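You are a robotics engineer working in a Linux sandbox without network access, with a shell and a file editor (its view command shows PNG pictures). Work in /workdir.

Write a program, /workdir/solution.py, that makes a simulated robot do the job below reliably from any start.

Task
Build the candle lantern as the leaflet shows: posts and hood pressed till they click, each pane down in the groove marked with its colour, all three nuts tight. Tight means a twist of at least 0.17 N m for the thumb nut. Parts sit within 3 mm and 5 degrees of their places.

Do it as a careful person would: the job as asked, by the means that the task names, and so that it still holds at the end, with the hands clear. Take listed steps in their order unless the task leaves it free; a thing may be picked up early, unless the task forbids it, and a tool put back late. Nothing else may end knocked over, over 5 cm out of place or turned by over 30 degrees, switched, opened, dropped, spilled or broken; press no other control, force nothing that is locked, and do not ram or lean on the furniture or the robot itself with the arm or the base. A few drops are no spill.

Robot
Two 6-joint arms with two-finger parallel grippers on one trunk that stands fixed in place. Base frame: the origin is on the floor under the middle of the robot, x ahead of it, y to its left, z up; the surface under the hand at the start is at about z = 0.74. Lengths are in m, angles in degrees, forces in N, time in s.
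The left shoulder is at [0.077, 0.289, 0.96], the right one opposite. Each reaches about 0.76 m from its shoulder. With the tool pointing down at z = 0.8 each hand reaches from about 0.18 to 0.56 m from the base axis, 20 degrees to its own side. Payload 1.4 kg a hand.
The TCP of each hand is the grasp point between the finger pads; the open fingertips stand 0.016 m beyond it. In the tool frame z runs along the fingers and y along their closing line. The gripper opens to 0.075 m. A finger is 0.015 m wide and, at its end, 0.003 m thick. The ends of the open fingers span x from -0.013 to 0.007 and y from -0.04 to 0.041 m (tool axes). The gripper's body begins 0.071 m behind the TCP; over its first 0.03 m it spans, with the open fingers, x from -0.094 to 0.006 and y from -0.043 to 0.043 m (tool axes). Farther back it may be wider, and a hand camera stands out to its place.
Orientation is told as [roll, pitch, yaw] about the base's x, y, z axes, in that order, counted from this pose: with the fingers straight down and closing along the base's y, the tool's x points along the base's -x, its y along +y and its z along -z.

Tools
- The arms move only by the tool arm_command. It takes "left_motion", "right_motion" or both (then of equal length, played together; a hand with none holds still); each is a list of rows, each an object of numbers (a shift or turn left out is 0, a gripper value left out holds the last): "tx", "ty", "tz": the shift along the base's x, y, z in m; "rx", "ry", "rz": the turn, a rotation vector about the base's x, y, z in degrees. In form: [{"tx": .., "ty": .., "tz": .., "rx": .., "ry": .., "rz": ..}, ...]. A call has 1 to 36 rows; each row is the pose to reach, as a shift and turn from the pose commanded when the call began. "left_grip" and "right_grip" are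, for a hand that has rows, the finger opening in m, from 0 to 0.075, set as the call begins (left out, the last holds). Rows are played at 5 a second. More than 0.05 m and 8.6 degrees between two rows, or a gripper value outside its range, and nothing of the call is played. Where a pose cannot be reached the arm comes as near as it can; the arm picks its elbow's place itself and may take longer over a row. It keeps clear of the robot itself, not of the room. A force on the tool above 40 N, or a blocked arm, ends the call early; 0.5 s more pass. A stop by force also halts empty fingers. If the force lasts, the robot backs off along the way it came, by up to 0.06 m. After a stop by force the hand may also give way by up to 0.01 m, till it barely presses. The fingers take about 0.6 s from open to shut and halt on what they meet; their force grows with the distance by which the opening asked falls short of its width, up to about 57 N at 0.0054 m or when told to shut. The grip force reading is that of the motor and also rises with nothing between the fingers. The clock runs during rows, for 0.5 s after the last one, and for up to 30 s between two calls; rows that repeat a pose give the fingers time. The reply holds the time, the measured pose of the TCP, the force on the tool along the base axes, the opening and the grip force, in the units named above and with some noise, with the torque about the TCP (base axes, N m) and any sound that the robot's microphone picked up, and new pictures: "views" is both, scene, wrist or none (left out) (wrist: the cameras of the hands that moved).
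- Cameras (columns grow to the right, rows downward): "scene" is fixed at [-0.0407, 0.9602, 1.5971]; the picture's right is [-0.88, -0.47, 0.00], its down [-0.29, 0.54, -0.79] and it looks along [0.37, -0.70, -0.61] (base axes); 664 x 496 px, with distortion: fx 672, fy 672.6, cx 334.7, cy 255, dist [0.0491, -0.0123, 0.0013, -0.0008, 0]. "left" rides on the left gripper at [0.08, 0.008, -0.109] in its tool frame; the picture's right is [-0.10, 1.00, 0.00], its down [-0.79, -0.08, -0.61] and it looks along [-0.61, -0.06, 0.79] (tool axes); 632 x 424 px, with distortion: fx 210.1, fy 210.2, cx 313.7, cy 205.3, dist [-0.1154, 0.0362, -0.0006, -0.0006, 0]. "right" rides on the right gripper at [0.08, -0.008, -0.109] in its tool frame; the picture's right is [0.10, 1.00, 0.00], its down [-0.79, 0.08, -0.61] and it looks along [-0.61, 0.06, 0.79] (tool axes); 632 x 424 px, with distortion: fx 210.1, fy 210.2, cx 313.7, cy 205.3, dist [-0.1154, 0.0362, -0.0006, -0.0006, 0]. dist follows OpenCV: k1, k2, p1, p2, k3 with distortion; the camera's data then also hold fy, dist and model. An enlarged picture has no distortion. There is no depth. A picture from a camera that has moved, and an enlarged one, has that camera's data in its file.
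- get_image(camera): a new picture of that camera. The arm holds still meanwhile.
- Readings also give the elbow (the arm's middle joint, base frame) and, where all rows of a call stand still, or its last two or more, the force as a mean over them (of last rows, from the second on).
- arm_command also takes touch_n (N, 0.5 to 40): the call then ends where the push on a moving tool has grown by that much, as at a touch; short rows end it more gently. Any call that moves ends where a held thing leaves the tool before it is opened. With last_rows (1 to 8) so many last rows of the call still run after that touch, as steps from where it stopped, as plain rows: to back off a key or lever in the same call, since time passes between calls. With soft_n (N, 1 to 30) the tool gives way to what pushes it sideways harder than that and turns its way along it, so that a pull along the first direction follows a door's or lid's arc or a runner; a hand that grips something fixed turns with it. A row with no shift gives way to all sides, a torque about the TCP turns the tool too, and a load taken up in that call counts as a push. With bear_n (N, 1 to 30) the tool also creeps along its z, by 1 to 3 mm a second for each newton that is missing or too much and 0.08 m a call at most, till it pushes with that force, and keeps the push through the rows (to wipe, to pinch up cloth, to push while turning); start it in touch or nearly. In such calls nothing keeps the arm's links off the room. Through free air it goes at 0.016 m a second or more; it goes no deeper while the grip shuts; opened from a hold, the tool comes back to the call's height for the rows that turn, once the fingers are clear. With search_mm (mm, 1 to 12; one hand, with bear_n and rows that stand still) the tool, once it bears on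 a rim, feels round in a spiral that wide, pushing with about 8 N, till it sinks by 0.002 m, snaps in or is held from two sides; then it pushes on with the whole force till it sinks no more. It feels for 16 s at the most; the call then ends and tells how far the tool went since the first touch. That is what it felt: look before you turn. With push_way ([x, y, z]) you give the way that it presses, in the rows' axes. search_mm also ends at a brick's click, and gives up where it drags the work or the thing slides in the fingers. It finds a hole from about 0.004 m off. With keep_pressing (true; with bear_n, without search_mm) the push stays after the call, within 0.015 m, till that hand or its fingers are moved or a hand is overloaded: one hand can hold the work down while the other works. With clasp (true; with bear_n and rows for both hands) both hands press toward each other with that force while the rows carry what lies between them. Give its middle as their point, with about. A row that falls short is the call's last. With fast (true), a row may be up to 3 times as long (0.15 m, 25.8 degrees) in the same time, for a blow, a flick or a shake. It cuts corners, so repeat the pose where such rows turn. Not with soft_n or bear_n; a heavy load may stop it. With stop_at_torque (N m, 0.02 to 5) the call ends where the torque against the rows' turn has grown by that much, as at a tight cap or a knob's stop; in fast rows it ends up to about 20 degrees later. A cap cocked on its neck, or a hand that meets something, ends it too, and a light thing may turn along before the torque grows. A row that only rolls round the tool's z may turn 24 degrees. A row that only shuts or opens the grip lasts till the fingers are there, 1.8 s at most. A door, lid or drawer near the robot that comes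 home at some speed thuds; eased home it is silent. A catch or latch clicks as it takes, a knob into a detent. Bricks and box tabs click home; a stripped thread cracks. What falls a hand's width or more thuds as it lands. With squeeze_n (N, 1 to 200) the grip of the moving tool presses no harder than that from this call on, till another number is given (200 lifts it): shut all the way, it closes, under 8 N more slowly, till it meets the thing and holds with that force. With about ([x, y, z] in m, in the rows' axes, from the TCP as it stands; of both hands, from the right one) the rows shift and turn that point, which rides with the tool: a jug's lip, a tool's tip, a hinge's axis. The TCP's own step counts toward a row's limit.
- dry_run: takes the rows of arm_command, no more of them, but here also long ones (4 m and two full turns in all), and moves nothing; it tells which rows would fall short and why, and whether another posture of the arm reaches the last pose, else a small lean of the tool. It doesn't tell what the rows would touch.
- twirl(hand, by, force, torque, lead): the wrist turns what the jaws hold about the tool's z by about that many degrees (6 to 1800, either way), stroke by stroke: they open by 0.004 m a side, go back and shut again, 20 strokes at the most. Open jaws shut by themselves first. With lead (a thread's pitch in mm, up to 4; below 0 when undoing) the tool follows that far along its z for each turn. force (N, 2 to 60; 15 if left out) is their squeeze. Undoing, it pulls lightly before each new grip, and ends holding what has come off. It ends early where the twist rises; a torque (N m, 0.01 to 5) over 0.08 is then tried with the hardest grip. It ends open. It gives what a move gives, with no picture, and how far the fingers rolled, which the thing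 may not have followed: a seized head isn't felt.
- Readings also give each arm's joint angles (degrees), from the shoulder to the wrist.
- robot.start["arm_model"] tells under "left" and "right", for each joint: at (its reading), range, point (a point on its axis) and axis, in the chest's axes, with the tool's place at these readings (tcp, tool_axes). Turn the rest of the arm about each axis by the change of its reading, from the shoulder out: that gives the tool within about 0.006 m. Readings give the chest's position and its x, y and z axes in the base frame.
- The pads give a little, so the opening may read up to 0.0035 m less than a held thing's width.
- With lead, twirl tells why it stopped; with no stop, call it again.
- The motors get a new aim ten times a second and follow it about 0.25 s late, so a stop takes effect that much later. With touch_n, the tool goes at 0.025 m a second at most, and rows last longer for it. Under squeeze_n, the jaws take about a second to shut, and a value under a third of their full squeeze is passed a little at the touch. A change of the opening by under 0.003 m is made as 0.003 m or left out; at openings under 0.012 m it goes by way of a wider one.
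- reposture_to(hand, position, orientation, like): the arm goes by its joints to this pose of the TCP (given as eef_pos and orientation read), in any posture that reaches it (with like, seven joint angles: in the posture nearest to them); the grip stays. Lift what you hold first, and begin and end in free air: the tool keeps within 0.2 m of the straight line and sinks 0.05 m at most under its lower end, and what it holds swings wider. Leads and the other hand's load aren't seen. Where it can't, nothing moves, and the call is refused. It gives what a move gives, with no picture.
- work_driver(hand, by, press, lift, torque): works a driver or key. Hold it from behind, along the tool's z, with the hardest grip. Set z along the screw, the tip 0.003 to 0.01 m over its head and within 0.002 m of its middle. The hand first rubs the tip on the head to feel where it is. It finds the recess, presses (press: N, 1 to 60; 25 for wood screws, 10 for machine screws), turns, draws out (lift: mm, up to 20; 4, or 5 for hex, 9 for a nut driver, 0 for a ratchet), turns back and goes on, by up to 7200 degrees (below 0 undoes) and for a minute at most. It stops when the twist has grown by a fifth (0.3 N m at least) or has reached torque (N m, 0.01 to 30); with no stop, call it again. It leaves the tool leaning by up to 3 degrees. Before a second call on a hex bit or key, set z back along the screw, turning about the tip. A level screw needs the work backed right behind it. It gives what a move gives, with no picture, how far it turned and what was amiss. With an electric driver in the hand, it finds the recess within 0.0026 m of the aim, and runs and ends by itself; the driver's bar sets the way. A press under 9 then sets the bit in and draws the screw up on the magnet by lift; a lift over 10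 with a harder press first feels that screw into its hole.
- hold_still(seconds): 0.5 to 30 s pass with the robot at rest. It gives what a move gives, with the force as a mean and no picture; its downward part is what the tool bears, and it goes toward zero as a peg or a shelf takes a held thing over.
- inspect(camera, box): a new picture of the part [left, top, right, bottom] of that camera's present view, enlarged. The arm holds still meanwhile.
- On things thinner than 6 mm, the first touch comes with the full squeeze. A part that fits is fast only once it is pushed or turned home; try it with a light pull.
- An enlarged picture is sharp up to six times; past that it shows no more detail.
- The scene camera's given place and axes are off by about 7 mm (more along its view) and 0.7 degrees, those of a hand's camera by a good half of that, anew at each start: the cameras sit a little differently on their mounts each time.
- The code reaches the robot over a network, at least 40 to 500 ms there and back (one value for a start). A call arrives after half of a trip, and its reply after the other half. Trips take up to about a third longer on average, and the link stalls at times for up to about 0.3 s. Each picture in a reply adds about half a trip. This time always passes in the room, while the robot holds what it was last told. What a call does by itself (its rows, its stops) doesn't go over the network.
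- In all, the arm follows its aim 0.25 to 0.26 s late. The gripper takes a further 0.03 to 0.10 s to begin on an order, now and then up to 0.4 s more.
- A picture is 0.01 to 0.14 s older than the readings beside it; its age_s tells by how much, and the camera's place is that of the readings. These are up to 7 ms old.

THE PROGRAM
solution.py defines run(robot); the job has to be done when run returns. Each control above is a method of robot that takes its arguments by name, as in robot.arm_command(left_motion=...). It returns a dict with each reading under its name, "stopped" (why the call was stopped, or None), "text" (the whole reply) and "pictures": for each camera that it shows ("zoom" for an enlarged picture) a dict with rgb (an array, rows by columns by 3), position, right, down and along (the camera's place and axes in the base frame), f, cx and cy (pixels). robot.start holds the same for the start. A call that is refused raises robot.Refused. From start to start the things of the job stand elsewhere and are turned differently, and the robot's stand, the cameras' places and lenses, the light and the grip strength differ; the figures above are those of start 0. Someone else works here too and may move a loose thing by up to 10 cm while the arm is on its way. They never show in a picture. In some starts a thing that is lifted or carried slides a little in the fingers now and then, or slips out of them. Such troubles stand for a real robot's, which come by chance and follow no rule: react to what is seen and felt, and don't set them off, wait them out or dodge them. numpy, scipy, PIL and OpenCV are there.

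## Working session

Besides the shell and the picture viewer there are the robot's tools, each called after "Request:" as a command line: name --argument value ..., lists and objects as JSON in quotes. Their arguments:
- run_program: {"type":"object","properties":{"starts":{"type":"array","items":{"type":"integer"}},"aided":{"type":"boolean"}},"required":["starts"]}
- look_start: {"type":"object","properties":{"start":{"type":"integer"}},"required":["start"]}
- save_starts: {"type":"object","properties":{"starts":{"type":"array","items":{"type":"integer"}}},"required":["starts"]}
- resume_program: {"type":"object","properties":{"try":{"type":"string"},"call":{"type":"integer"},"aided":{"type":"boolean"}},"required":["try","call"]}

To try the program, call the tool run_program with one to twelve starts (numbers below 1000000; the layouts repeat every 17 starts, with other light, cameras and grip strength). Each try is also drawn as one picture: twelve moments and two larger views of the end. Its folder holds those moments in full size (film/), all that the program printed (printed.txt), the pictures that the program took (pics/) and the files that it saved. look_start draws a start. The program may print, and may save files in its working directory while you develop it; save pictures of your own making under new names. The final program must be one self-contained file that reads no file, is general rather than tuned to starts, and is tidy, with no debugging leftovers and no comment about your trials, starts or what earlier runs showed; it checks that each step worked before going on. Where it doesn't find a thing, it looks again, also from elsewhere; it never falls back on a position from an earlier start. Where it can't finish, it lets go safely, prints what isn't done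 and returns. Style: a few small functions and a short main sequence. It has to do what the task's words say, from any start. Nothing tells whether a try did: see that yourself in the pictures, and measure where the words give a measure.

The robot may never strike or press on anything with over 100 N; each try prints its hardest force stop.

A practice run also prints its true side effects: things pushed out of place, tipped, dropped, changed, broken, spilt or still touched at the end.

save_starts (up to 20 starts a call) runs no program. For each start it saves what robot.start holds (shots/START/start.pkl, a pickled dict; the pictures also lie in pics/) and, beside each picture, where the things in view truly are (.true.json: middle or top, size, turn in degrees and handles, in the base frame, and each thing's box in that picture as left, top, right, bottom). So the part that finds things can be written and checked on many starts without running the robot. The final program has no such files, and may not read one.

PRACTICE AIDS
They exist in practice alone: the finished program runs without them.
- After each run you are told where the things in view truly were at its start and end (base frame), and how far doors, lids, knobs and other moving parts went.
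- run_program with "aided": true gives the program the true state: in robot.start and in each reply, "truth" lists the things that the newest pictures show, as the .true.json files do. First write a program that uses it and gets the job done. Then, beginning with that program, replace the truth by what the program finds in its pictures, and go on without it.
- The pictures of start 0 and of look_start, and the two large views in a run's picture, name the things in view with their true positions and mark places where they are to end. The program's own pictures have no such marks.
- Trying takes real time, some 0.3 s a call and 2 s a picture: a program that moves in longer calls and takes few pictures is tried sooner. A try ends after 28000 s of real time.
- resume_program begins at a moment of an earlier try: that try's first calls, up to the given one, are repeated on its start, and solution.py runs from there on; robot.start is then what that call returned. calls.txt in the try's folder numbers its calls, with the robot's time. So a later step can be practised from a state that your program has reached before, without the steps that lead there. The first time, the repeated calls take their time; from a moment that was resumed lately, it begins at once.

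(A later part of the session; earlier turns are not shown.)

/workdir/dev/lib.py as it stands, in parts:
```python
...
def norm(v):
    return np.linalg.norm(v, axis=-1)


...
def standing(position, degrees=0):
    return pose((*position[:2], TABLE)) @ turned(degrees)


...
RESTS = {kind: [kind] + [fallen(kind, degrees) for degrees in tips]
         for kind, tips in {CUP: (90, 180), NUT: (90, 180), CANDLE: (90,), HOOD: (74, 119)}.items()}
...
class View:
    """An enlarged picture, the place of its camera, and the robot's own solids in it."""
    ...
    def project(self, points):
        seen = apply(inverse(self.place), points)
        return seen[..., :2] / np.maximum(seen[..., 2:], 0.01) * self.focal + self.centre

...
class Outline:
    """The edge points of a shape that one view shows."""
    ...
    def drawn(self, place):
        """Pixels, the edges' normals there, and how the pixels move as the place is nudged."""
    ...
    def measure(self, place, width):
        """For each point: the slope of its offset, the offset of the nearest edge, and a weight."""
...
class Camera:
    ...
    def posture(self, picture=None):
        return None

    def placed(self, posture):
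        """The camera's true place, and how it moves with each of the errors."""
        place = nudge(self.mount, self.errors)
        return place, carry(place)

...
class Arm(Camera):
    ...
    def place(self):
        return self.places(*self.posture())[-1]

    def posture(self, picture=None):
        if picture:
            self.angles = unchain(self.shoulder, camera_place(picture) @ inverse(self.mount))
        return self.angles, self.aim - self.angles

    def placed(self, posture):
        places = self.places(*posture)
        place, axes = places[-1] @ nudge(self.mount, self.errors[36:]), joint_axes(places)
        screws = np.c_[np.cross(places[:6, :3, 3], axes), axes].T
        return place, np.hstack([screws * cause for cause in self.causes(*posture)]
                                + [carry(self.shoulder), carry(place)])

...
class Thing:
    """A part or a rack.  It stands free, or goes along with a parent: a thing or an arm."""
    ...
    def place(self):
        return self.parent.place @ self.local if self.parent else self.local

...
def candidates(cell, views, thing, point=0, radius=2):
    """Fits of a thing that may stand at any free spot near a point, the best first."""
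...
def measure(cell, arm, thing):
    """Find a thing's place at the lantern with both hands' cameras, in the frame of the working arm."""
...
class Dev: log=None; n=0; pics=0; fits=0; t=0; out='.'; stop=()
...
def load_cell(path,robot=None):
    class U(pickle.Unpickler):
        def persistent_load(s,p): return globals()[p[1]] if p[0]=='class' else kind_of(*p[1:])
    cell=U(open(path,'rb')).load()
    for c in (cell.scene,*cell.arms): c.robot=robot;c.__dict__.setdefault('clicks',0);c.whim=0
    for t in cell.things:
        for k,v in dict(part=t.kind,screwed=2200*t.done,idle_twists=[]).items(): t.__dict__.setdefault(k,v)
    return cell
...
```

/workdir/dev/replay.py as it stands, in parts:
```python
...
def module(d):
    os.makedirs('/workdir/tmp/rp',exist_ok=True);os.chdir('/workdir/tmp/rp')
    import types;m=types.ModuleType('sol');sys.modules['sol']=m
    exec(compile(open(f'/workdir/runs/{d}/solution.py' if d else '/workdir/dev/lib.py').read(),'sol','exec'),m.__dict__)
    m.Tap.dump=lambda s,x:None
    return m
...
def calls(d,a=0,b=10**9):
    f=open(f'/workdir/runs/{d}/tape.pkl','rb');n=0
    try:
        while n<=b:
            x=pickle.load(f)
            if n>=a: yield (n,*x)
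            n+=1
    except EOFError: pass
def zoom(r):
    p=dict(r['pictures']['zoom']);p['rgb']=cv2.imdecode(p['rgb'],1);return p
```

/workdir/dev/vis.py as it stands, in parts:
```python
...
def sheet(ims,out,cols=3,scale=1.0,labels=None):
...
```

View /workdir/tmp/a.png

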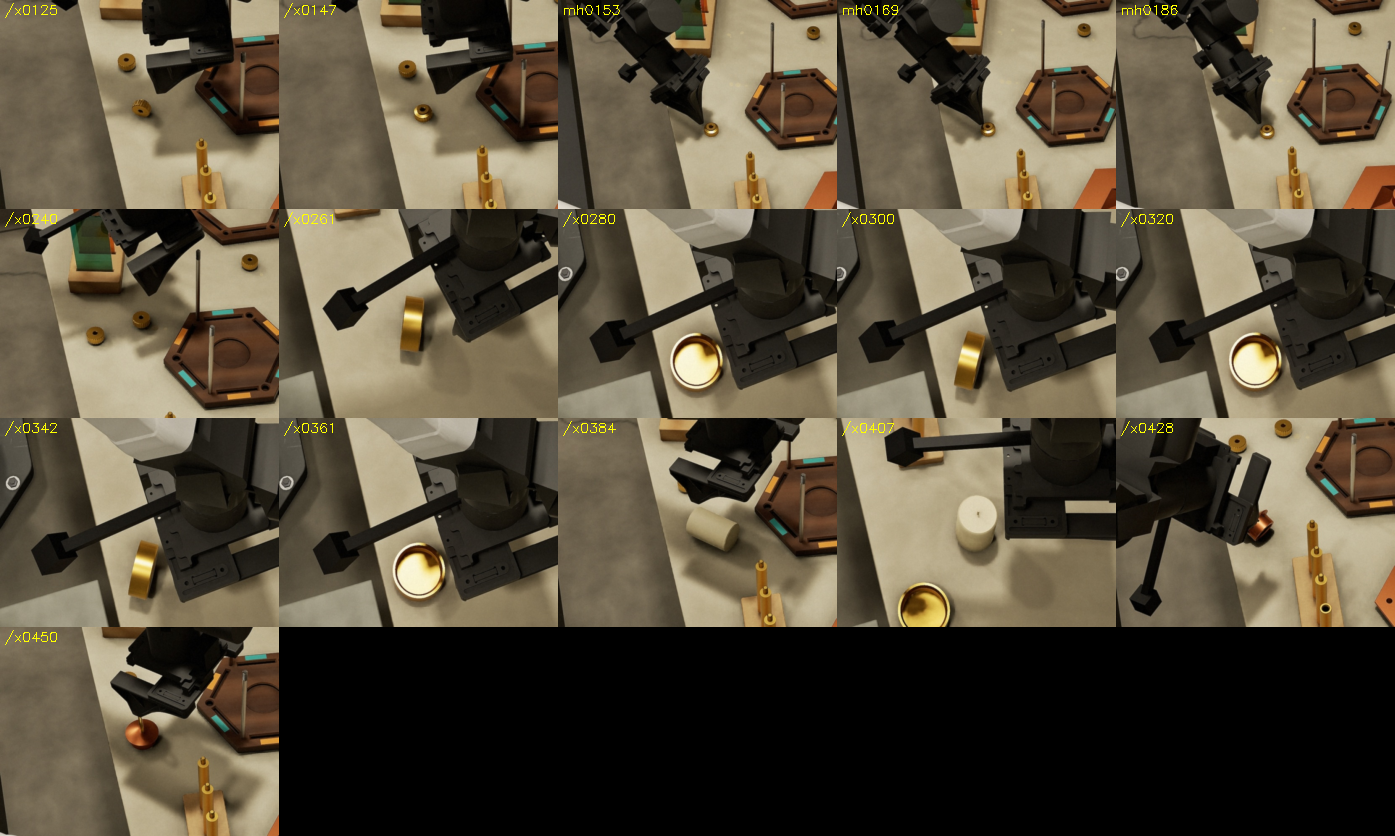

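```bash
cd /workdir; grep -E "^\[c11[0-9] " runs/021_start12/log.txt | grep -E "fit|travel" | cut -c1-130 | head -14; cd dev; cat > s29.py <<'EOF'
from replay import *
import vis
d='021_start12'
m=module(None);np=m.np;m.Dev.out='/workdir/tmp';m.fit=m._fit
c=m.load_cell('/workdir/runs/021_start12/mh0153.cell');arm=c.arms[0];c.things=[]
ims=[];V=[]
P={145:(.339,.044),147:(.339,.044),162:(.352,.034),164:(.352,.034),195:(.374,.011),197:(.374,.011),150:(.339,.044),199:(.374,.011)}
for n,name,k,r in calls(d):
    n+=96
    if name=='inspect' and n in P:
        v=m.View(zoom(r),arm);v.posture=(v.posture[0],np.zeros(6));v.place=arm.placed(v.posture)[0]
        k=m.RESTS[m.NUT][2];t=m.Thing(k,m.standing(P[n]));x=m.candidates(c,[v],t,t.place[:3,3],.02)[0]
        u=v.project(x.place[:3,3]+(0,0,.007));s=300/v.focal*m.norm(x.place[:3,3]-v.place[:3,3])/.032
        M=np.array([[s,0,165-s*u[0]],[0,s,165-s*u[1]]]);im=cv2.warpAffine((v.light**.4*255).astype('u1'),M,(330,330),flags=cv2.INTER_CUBIC)
        o=m.Outline(v,k.shape,x.place)
        for p,w in zip(o.drawn(x.place)[0],o.measure(x.place,1)[2]): cv2.circle(im,tuple((M@np.r_[p,1]).round().astype(int).tolist()),2,(0,255,0) if w>.3 else (255,0,0),-1)
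        ims.append(im[::-1,::-1]);print(n,round(x.quality,2),v.focal)
vis.sheet(ims,'a.png',4,1)
EOF
python3 s29.py
```

```text
[c110 245s cpu4] travel left cost 0.09 rows 19 of 5
[c112 250s cpu4]   fit#3 candidates nut left q=0.28 at [0.3352 0.0337 0.7395] d [-4.8  1.7 -0.5] [ 0.  0. -0.]
[c112 250s cpu4]   fit#4 candidates nut left q=0.12 at [ 0.2605 -0.077   0.74  ] d [-15.5  -1.    0. ] [ 0. -0.  0.]
[c112 250s cpu5]   fit#5 candidates nut left q=0.44 at [0.3381 0.0346 0.7394] d [-1.9 -1.4 -0.6] [-0.   0.  -5.5]
[c112 250s cpu5]   fit#6 candidates nut left q=0.28 at [ 0.2853 -0.0822  0.7399] d [ 1.3  1.8 -0.1] [ 0.  -0.  -5.9]
[c112 250s cpu5]   fit#7 candidates nut left q=0.47 at [ 0.2388 -0.0699  0.7397] d [-13.2   2.1  -0.3] [-0.   0.1 -2.6]
[c112 250s cpu5]   fit#8 candidates nut left q=0.24 at [ 0.382  -0.0857  0.7399] d [-14.   -5.7  -0.1] [ 0.  -0.   3.8]
[c112 250s cpu5]   fit#9 candidates nut left q=0.22 at [ 0.2858 -0.0619  0.7399] d [ 1.8  2.1 -0.1] [  0.  -0. -10.]
[c112 250s cpu5]   fit#10 candidates nut left q=0.33 at [0.3412 0.0319 0.7398] d [ 1.2 -0.1 -0.2] [0. 0. 0.]
[c112 250s cpu5] travel left cost 0.00 rows 22 of 1
[c113 257s cpu6] travel right cost 0.07 rows 25 of 5
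[c115 264s cpu6] travel right cost 0.00 rows 8 of 1
[c117 266s cpu7] travel right cost 0.06 rows 24 of 5
145 0.35 678.8
147 0.38 678.3
150 0.53 674.1
162 0.43 679.5
164 0.38 678.3
195 0.42 678.3
197 0.43 677.6
199 0.52 671.7
```

View /workdir/tmp/a.png

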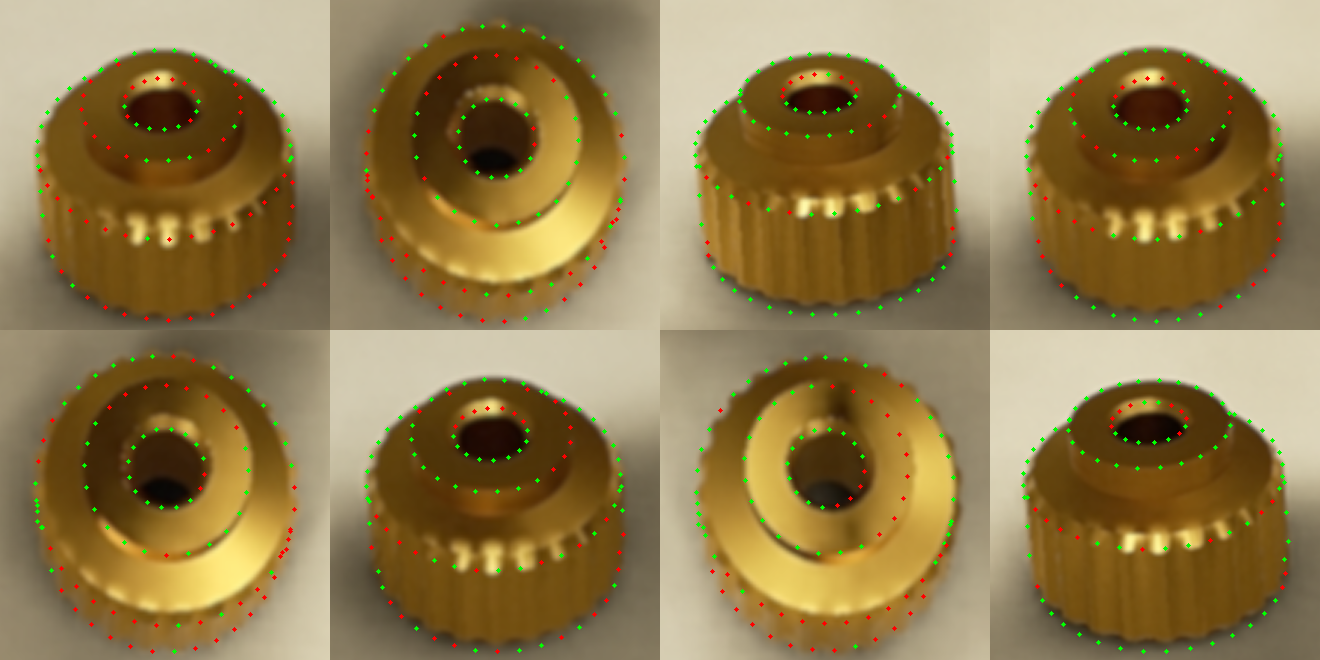

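```bash
cd /workdir && cat build.sh && wc -l src/*.py && cat src/a_geometry.py src/b_shapes.py
```

```text
#!/bin/bash
cd /workdir/src
if [ "$1" = final ]; then cat [a-w]_*.py | grep -v '#DEV' > ../solution.py; else cat [a-w]_*.py y_dev.py > ../dev/lib.py; cat ../dev/lib.py ${1:-z_exp.py} > ../solution.py; fi
python3 -m py_compile ../solution.py
   111 src/a_geometry.py
   286 src/b_shapes.py
   198 src/c_vision.py
   332 src/d_arm.py
   273 src/e_cell.py
   336 src/f_survey.py
   119 src/g_plan.py
   358 src/h_skills.py
   209 src/w_main.py
    87 src/y_dev.py
    28 src/z_exp.py
    16 src/z_lag.py
    72 src/z_nut.py
     8 src/z_over.py
    25 src/z_tip.py
  2458 total
"""Build the candle lantern.

Every part is known as a wire model that is fitted to the edges in the pictures.  The same fits
calibrate the arms.  One hand carries a part, while its own camera and that of the other hand
line the part up with its place, and see afterwards that it sits there.
"""
import contextlib
import functools
import itertools
from dataclasses import dataclass, replace

import cv2
import numpy as np
from scipy.spatial import ConvexHull, cKDTree
from scipy.spatial.transform import Rotation

TABLE = 0.74
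UP = np.array([0.0, 0.0, 1.0])
DOWN = np.diag([-1.0, 1.0, -1.0])
DEGREE = np.pi / 180


class Trouble(Exception):
    """A step did not work out."""


# ---------------------------------------------------------------- poses (4 x 4 matrices)

def norm(v):
    return np.linalg.norm(v, axis=-1)


def unit(v):
    return v / norm(v)[..., None]


def spin(vector):
    return cv2.Rodrigues(np.asarray(vector, float))[0]


def spin_vector(matrix):
    return cv2.Rodrigues(np.ascontiguousarray(matrix[:3, :3]))[0][:, 0]


def pose(position=(0, 0, 0), axes=np.eye(3)):
    result = np.eye(4)
    result[:3, :3], result[:3, 3] = axes, position
    return result


def turned(degrees):
    return pose(axes=spin(UP * degrees * DEGREE))


def standing(position, degrees=0):
    return pose((*position[:2], TABLE)) @ turned(degrees)


def raised(place, height):
    return pose(UP * height) @ place


def heading(vector):
    return np.arctan2(vector[1], vector[0]) / DEGREE


def inverse(place):
    return pose(-place[:3, 3] @ place[:3, :3], place[:3, :3].T)


def apply(place, points):
    return points @ place[:3, :3].T + place[:3, 3]


def nudge(place, step):
    """The place after a shift and turn (six numbers) along its own axes."""
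    return place @ pose(step[:3], spin(step[3:]))


def gap(start, end):
    """The nudge that leads from one place to another."""
    change = inverse(start) @ end
    return np.r_[change[:3, 3], spin_vector(change)]


def carry(place):
    """The matrix that tells a small nudge of a place in the axes that the place is given in."""
    (x, y, z), axes = place[:3, 3], place[:3, :3]
    result = np.zeros((6, 6))
    result[:3, :3] = result[3:, 3:] = axes
    result[:3, 3:] = np.array([(0, -z, y), (z, 0, -x), (-y, x, 0)]) @ axes
    return result


def line(start, end, step=0.01, degrees=4):
    """Evenly spaced places on the straight way, without the first."""
    change = gap(start, end)
    count = int(max(norm(change[:3]) / step, norm(change[3:]) / DEGREE / degrees)) + 1
    return [nudge(start, change * (k + 1) / count) for k in range(count)]


def doubt(across, height, lean, turn):
    """How far a pose may be off (m and degrees), as the columns of a matrix of nudges."""
    return np.diag([across, across, height, lean * DEGREE, lean * DEGREE, turn * DEGREE])


def joined(*doubts):
    values, vectors = np.linalg.eigh(sum(d @ d.T for d in doubts))
    return vectors * np.sqrt(np.maximum(values, 1e-14))


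# ---------------------------------------------------------------- wire models

class Solid:
    """A convex body, by its corners and its faces (normal and offset)."""

    def __init__(self, corners, faces):
        self.corners, self.faces = corners, faces
        self.middle = corners.mean(0)
        self.radius = norm(corners - self.middle).max()

    def at(self, place):
        return Solid(apply(place, self.corners), self.faces @ inverse(place))


class Shape:
    """Edges (point, direction, side seen from), cones, solids, points on the skin, and the edges' contrast."""

    def __init__(self, edges=np.zeros((0, 3, 3)), cones=(), solids=(), skin=np.zeros((0, 3)), contrast=0.08):
        self.edges, self.cones, self.solids, self.skin = edges, list(cones), list(solids), skin
        self.contrast = contrast

    def __add__(self, other):
        return Shape(np.r_[self.edges, other.edges], self.cones + other.cones,
                     self.solids + other.solids, np.r_[self.skin, other.skin], self.contrast)

    def at(self, place):
        edges = self.edges @ place[:3, :3].T
        edges[:, 0] += place[:3, 3]
        return Shape(edges, [(apply(place, ends), radii) for ends, radii in self.cones],
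                     [s.at(place) for s in self.solids], apply(place, self.skin), self.contrast)

    def around(self, radius, angles):
        return sum((self.at(turned(a) @ pose((radius, 0, 0))) for a in angles), Shape())

    def outline(self, eye):
        """Points and directions of the edges that face the eye, and of the cones' contours."""
        edges = self.edges[((eye - self.edges[:, 0]) * self.edges[:, 2]).sum(1) >= 0]
        points, ways = [edges[:, 0]], [edges[:, 1]]
        for (a, b), (r0, r1) in self.cones:
            axis = unit(b - a)
            height = (eye - a) @ axis
            out = eye - a - axis * height
            cosine = (r0 + (r1 - r0) * height / norm(b - a)) / norm(out)
            aside = np.cross(axis, unit(out)) * np.sqrt(max(0, 1 - cosine ** 2))
            for side in (1, -1) if abs(cosine) < 1 else ():
                way = cosine * unit(out) + side * aside
                points.append(spaced(a + r0 * way, b + r1 * way, 0.003))
                ways.append(np.tile(unit(points[-1][1] - points[-1][0]), (len(points[-1]), 1)))
        return np.concatenate(points), np.concatenate(ways)


def hidden(points, eye, solids):
    """Which of the points lie behind one of the solids."""
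    result = np.zeros(len(points), bool)
    rays = unit(points - eye)
    for body in solids:
        middle = body.middle - eye
        near = np.flatnonzero(middle @ middle - (rays @ middle) ** 2 < body.radius ** 2)
        if len(near):
            a = points[near] @ body.faces[:, :3].T + body.faces[:, 3] + 0.00025
            b = body.faces[:, :3] @ eye + body.faces[:, 3] + 0.00025
            t = a / np.where(a == b, 1e-12, a - b)
            result[near] |= np.where(b < a, t, 0).max(1, initial=0) < np.where(b >= a, t, 1).min(1, initial=1)
    return result


def spaced(a, b, step):
    count = max(2, round(norm(b - a) / step))
    return a + (b - a) * ((np.arange(count) + 0.5) / count)[:, None]


def polygon(count, radius, z):
    angles = np.arange(count) * 2 * np.pi / count
    return np.c_[radius * np.cos(angles), radius * np.sin(angles), np.full(count, z)]


def oblong(x, y, z):
    return np.array([(x, y, z), (-x, y, z), (-x, -y, z), (x, -y, z)], float)


def strokes(starts, ends, step=0.003):
    return Shape(np.array([(point, unit(b - a), (0, 0, 0))
                           for a, b in zip(starts, ends) for point in spaced(a, b, step)]))


def loop(corners, step=0.003):
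    return strokes(corners, np.roll(corners, -1, 0), step)


def ring(radius, z, inside=False, step=0.002):
    """A circle; one inside a hole shows from the far side only."""
    points = polygon(max(16, round(2 * np.pi * radius / step)), radius, z)
    out = points * (1, 1, 0) / radius
    return Shape(np.stack([points, np.cross(UP, out), (UP - out) * inside], 1))


def solid(*corners):
    corners = np.concatenate(corners).astype(float)
    hull = ConvexHull(corners)
    skin = []
    for a, b, c in corners[hull.simplices]:
        n = int(max(norm(b - a), norm(c - a), norm(c - b)) / 0.004) + 1
        i, j = np.triu_indices(n + 1)
        skin.append(a + np.outer(i, b - c) / n + np.outer(j, c - a) / n)
    skin = np.concatenate(skin)
    keep = np.unique(np.round(skin / (0.006, 0.006, 0.003)), axis=0, return_index=True)[1]
    return Shape(solids=[Solid(corners, np.unique(hull.equations.round(7), axis=0))], skin=skin[keep])


def block(low, high):
    return solid(list(itertools.product(*zip(low, high))))


def cage(lower, upper, step=0.003):
    return loop(lower, step) + loop(upper, step) + strokes(lower, upper, step)


def prism(lower, upper, step=0.003):
    return cage(lower, upper, step) + solid(lower, upper)


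def cone(r0, z0, r1, z1):
    contour = Shape(cones=[(np.outer((z0, z1), UP), (r0, r1))])
    return contour + solid(polygon(16, r0, z0), polygon(16, r1, z1))


def tube(radius, z0, z1):
    return cone(radius, z0, radius, z1)


def drum(radius, z0, z1):
    return tube(radius, z0, z1) + ring(radius, z0) + ring(radius, z1)


# ---------------------------------------------------------------- the parts of the kit

CORNERS, SIDES = range(0, 360, 60), range(30, 360, 60)
RODS, POST_HOLES = CORNERS[::2], CORNERS[1::2]
CORNER_RADIUS, GROOVE_RADIUS, MARK_RADIUS = 0.074, 0.0641, 0.0738
PITCH = 0.036  # between the parts in a rack
THREAD = 0.0063  # how far a nut is screwed down from where it first comes to rest


def slots(z):
    mouth = loop(oblong(0.0041, 0.0286, z), 0.004) + loop(oblong(0.0021, 0.0266, z - 0.002), 0.004)
    return mouth.around(GROOVE_RADIUS, SIDES)


def base_shape():
    plate = cage(polygon(6, 0.0918, 0), polygon(6, 0.0918, 0.016))
    plate += Shape(solids=solid(polygon(6, 0.0918, 0), polygon(6, 0.0918, 0.014)).solids,
                   skin=solid(polygon(6, 0.0918, 0), polygon(6, 0.0918, 0.016)).skin)
    recess = ring(0.0275, 0.016) + ring(0.0264, 0.0141, True)
    mark = loop(oblong(0.004, 0.015, 0.0161), 0.002)
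    hole = ring(0.00615, 0.016) + ring(0.0048, 0.0144, True)
    rod = tube(0.00287, 0.016, 0.148) + ring(0.0024, 0.1487)
    return (plate + recess + slots(0.016) + mark.around(MARK_RADIUS, SIDES)
            + hole.around(CORNER_RADIUS, POST_HOLES) + rod.around(CORNER_RADIUS, RODS))


def frame_shape():
    def bar(height):
        return solid(*[polygon(6, r, z)[:2] for r in (0.0623, 0.092) for z in (0, height)])

    rims = cage(polygon(6, 0.092, 0), polygon(6, 0.092, 0.012))
    rims += loop(polygon(6, 0.0623, 0)) + loop(polygon(6, 0.0623, 0.012))
    bars = Shape(solids=bar(0.0098).solids, skin=bar(0.012).skin).around(0, CORNERS)
    hole = ring(0.0054, 0.012) + ring(0.0038, 0.0104, True)
    return rims + bars + slots(0.012) + hole.around(CORNER_RADIUS, CORNERS)


def roof_shape():
    plate = prism(polygon(6, 0.092, 0.0128), polygon(6, 0.092, 0.0145))
    hip = prism(polygon(6, 0.048, 0.0145), polygon(6, 0.0189, 0.036))
    chimney = tube(0.0159, 0.036, 0.056) + ring(0.0159, 0.056) + tube(0.0123, 0.056, 0.0647)
    return plate + hip + chimney + ring(0.0109, 0.066) + ring(0.0036, 0.0145).around(CORNER_RADIUS, RODS)


def cup_shape():
    wall = Shape(cones=tube(0.0253, 0, 0.018).cones, solids=tube(0.0253, 0, 0.015).solids,
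                 skin=tube(0.0253, 0, 0.018).skin)
    return wall + ring(0.0253, 0) + ring(0.0253, 0.018) + ring(0.0231, 0.018) + ring(0.021, 0.0151, True)


def candle_shape():
    body = tube(0.0198, 0.001, 0.0587) + ring(0.0198, 0.001) + ring(0.0188, 0.06)
    return Shape(contrast=0.035) + body + tube(0.001, 0.06, 0.07)


def post_shape():
    return tube(0.0044, 0.001, 0.009) + drum(0.00644, 0.009, 0.105) + tube(0.0029, 0.105, 0.1135) + ring(0.0018, 0.115)


def nut_shape():
    hub = ring(0.0075, 0) + ring(0.0035, 0) + solid(polygon(16, 0.0075, 0), polygon(16, 0.0075, 0.0045))
    hub.edges[:, 2] = -UP
    return tube(0.012, 0.0045, 0.013) + ring(0.012, 0.0045) + ring(0.0116, 0.014) + ring(0.0037, 0.014) + hub


def hood_shape():
    eye = Shape(skin=tube(0.012, 0.028, 0.053).skin)
    return tube(0.017, 0, 0.0168) + ring(0.017, 0) + ring(0.022, 0.017) + cone(0.022, 0.017, 0.004, 0.028) + eye


@dataclass(frozen=True)
class Grip:
    """Where to take a part: the point between the pads, the width there, and how low the fingertips go."""
    point: tuple
    width: float
    floor: float
    yaws: tuple = (0,)


@dataclass(frozen=True, eq=False)
class Kind:
    """A sort of part.  It looks the same after a turn by its period; a round one has none.

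    On the way to its seat it must be lined up at each of the mouths (heights above the seat).
    A part that has fallen over is a sort of its own, with a turn that brings it nearer to upright.
    """
    name: str
    shape: Shape
    hue: float
    period: int
    grip: Grip = None
    mouths: tuple = ()
    weight: float = 0.5
    clicks: bool = False
    righting: np.ndarray = None

    def turns(self):
        return [turned(a) for a in range(0, 360, self.period or 15)]


def resting(kind, degrees):
    """The place of a part that touches the table tipped by so much, with its grip above the origin."""
    place = pose(axes=spin((0, degrees * DEGREE, 0))) @ pose(-np.array(kind.grip.point))
    return raised(place, -apply(place, kind.shape.edges[:, 0])[:, 2].min())


def fallen(kind, degrees):
    place = resting(kind, degrees)
    height = apply(place, np.array(kind.grip.point))[2]
    return replace(kind, shape=kind.shape.at(place), period=360 * (degrees < 180),
                   grip=Grip((0, 0, height), kind.grip.width, max(height - 0.007, 0.002), (0, 180)),
                   righting=resting(kind, max(degrees - 82, 0)) @ inverse(place))


def corner(angle, radius, z):
    return turned(angle) @ pose((radius, 0, z))


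BRASS, COPPER, BEECH, WALNUT, GLASS, WAX = 0.66, 0.27, 0.58, -1, -2, -3
BASE = Kind('base', base_shape(), WALNUT, 120,
            Grip((CORNER_RADIUS, 0, 0.12), 0.006, 0.107, (90, 70, 110, 270, 250, 290)), weight=7)
CUP = Kind('cup', cup_shape(), BRASS, 0, Grip((0, 0, 0.014), 0.0506, 0.0095), (0.005,), 0.8)
CANDLE = Kind('candle', candle_shape(), WAX, 0, Grip((0, 0, 0.05), 0.04, 0.04), (0.015,), 0.7)
SLEEVE = Kind('sleeve', drum(0.00644, 0, 0.096) + ring(0.0055, 0.096), BRASS, 0,
              Grip((0, 0, 0.085), 0.013, 0.074), (0.133,))
POST = Kind('post', post_shape(), BRASS, 0, Grip((0, 0, 0.094), 0.013, 0.083), (0.009,), 0.9, True)
FRAME = Kind('frame', frame_shape(), WALNUT, 60, Grip((0, 0.0668, 0.008), 0.0257, 0.003, (0, 180)), (0.037, 0.01), 0.9)
PANE = Kind('pane', prism(oblong(0.0015, 0.026, 0), oblong(0.0015, 0.026, 0.125)), GLASS, 180,
            Grip((0, 0, 0.122), 0.003, 0.117, (90,)), (0.1155, 0.0075), 0.4)
ROOF = Kind('roof', roof_shape(), COPPER, 120, Grip((0, 0, 0.049), 0.032, 0.04, range(0, 120, 15)), (0.0122,), 2)
NUT = Kind('nut', nut_shape(), BRASS, 0, Grip((0, 0, 0.009), 0.025, 0.0035), (0.0055,))
HOOD = Kind('hood', hood_shape(), COPPER, 0, Grip((0, 0, 0.0172), 0.0445, 0.008), (0.0103,), 0.5, True)
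POST_RACK = Kind('post rack', prism(oblong(0.0245, 0.112, 0), oblong(0.0245, 0.112, 0.0155), 0.005), BEECH, 360)
PANE_RACK = Kind('pane rack', prism(oblong(0.111, 0.0367, 0), oblong(0.111, 0.0367, 0.025), 0.005), BEECH, 180)
RESTS = {kind: [kind] + [fallen(kind, degrees) for degrees in tips]
         for kind, tips in {CUP: (90, 180), NUT: (90, 180), CANDLE: (90,), HOOD: (74, 119)}.items()}
SEATS = {
    CUP: [pose((0, 0, 0.011))],
    CANDLE: [pose((0, 0, 0.014))],
    SLEEVE: [corner(a, CORNER_RADIUS, 0.016) for a in RODS],
    POST: [corner(a, CORNER_RADIUS, 0.007) for a in POST_HOLES],
    FRAME: [pose((0, 0, 0.112))],
    PANE: [corner(a, GROOVE_RADIUS, 0.0085) for a in SIDES],
    ROOF: [pose((0, 0, 0.124))],
    NUT: [corner(a, CORNER_RADIUS, 0.138 + THREAD) for a in RODS],
    HOOD: [pose((0, 0, 0.1797))]}
RACKED = {
    POST_RACK: [(POST, pose((0, (k + 0.5) * PITCH, 0.007))) for k in range(3)]
               + [(SLEEVE, pose((0, -(k + 0.5) * PITCH, 0.016))) for k in range(3)],
    PANE_RACK: [(PANE, pose(((k - 2.5) * PITCH, 0, 0.006))) for k in range(6)]}
```

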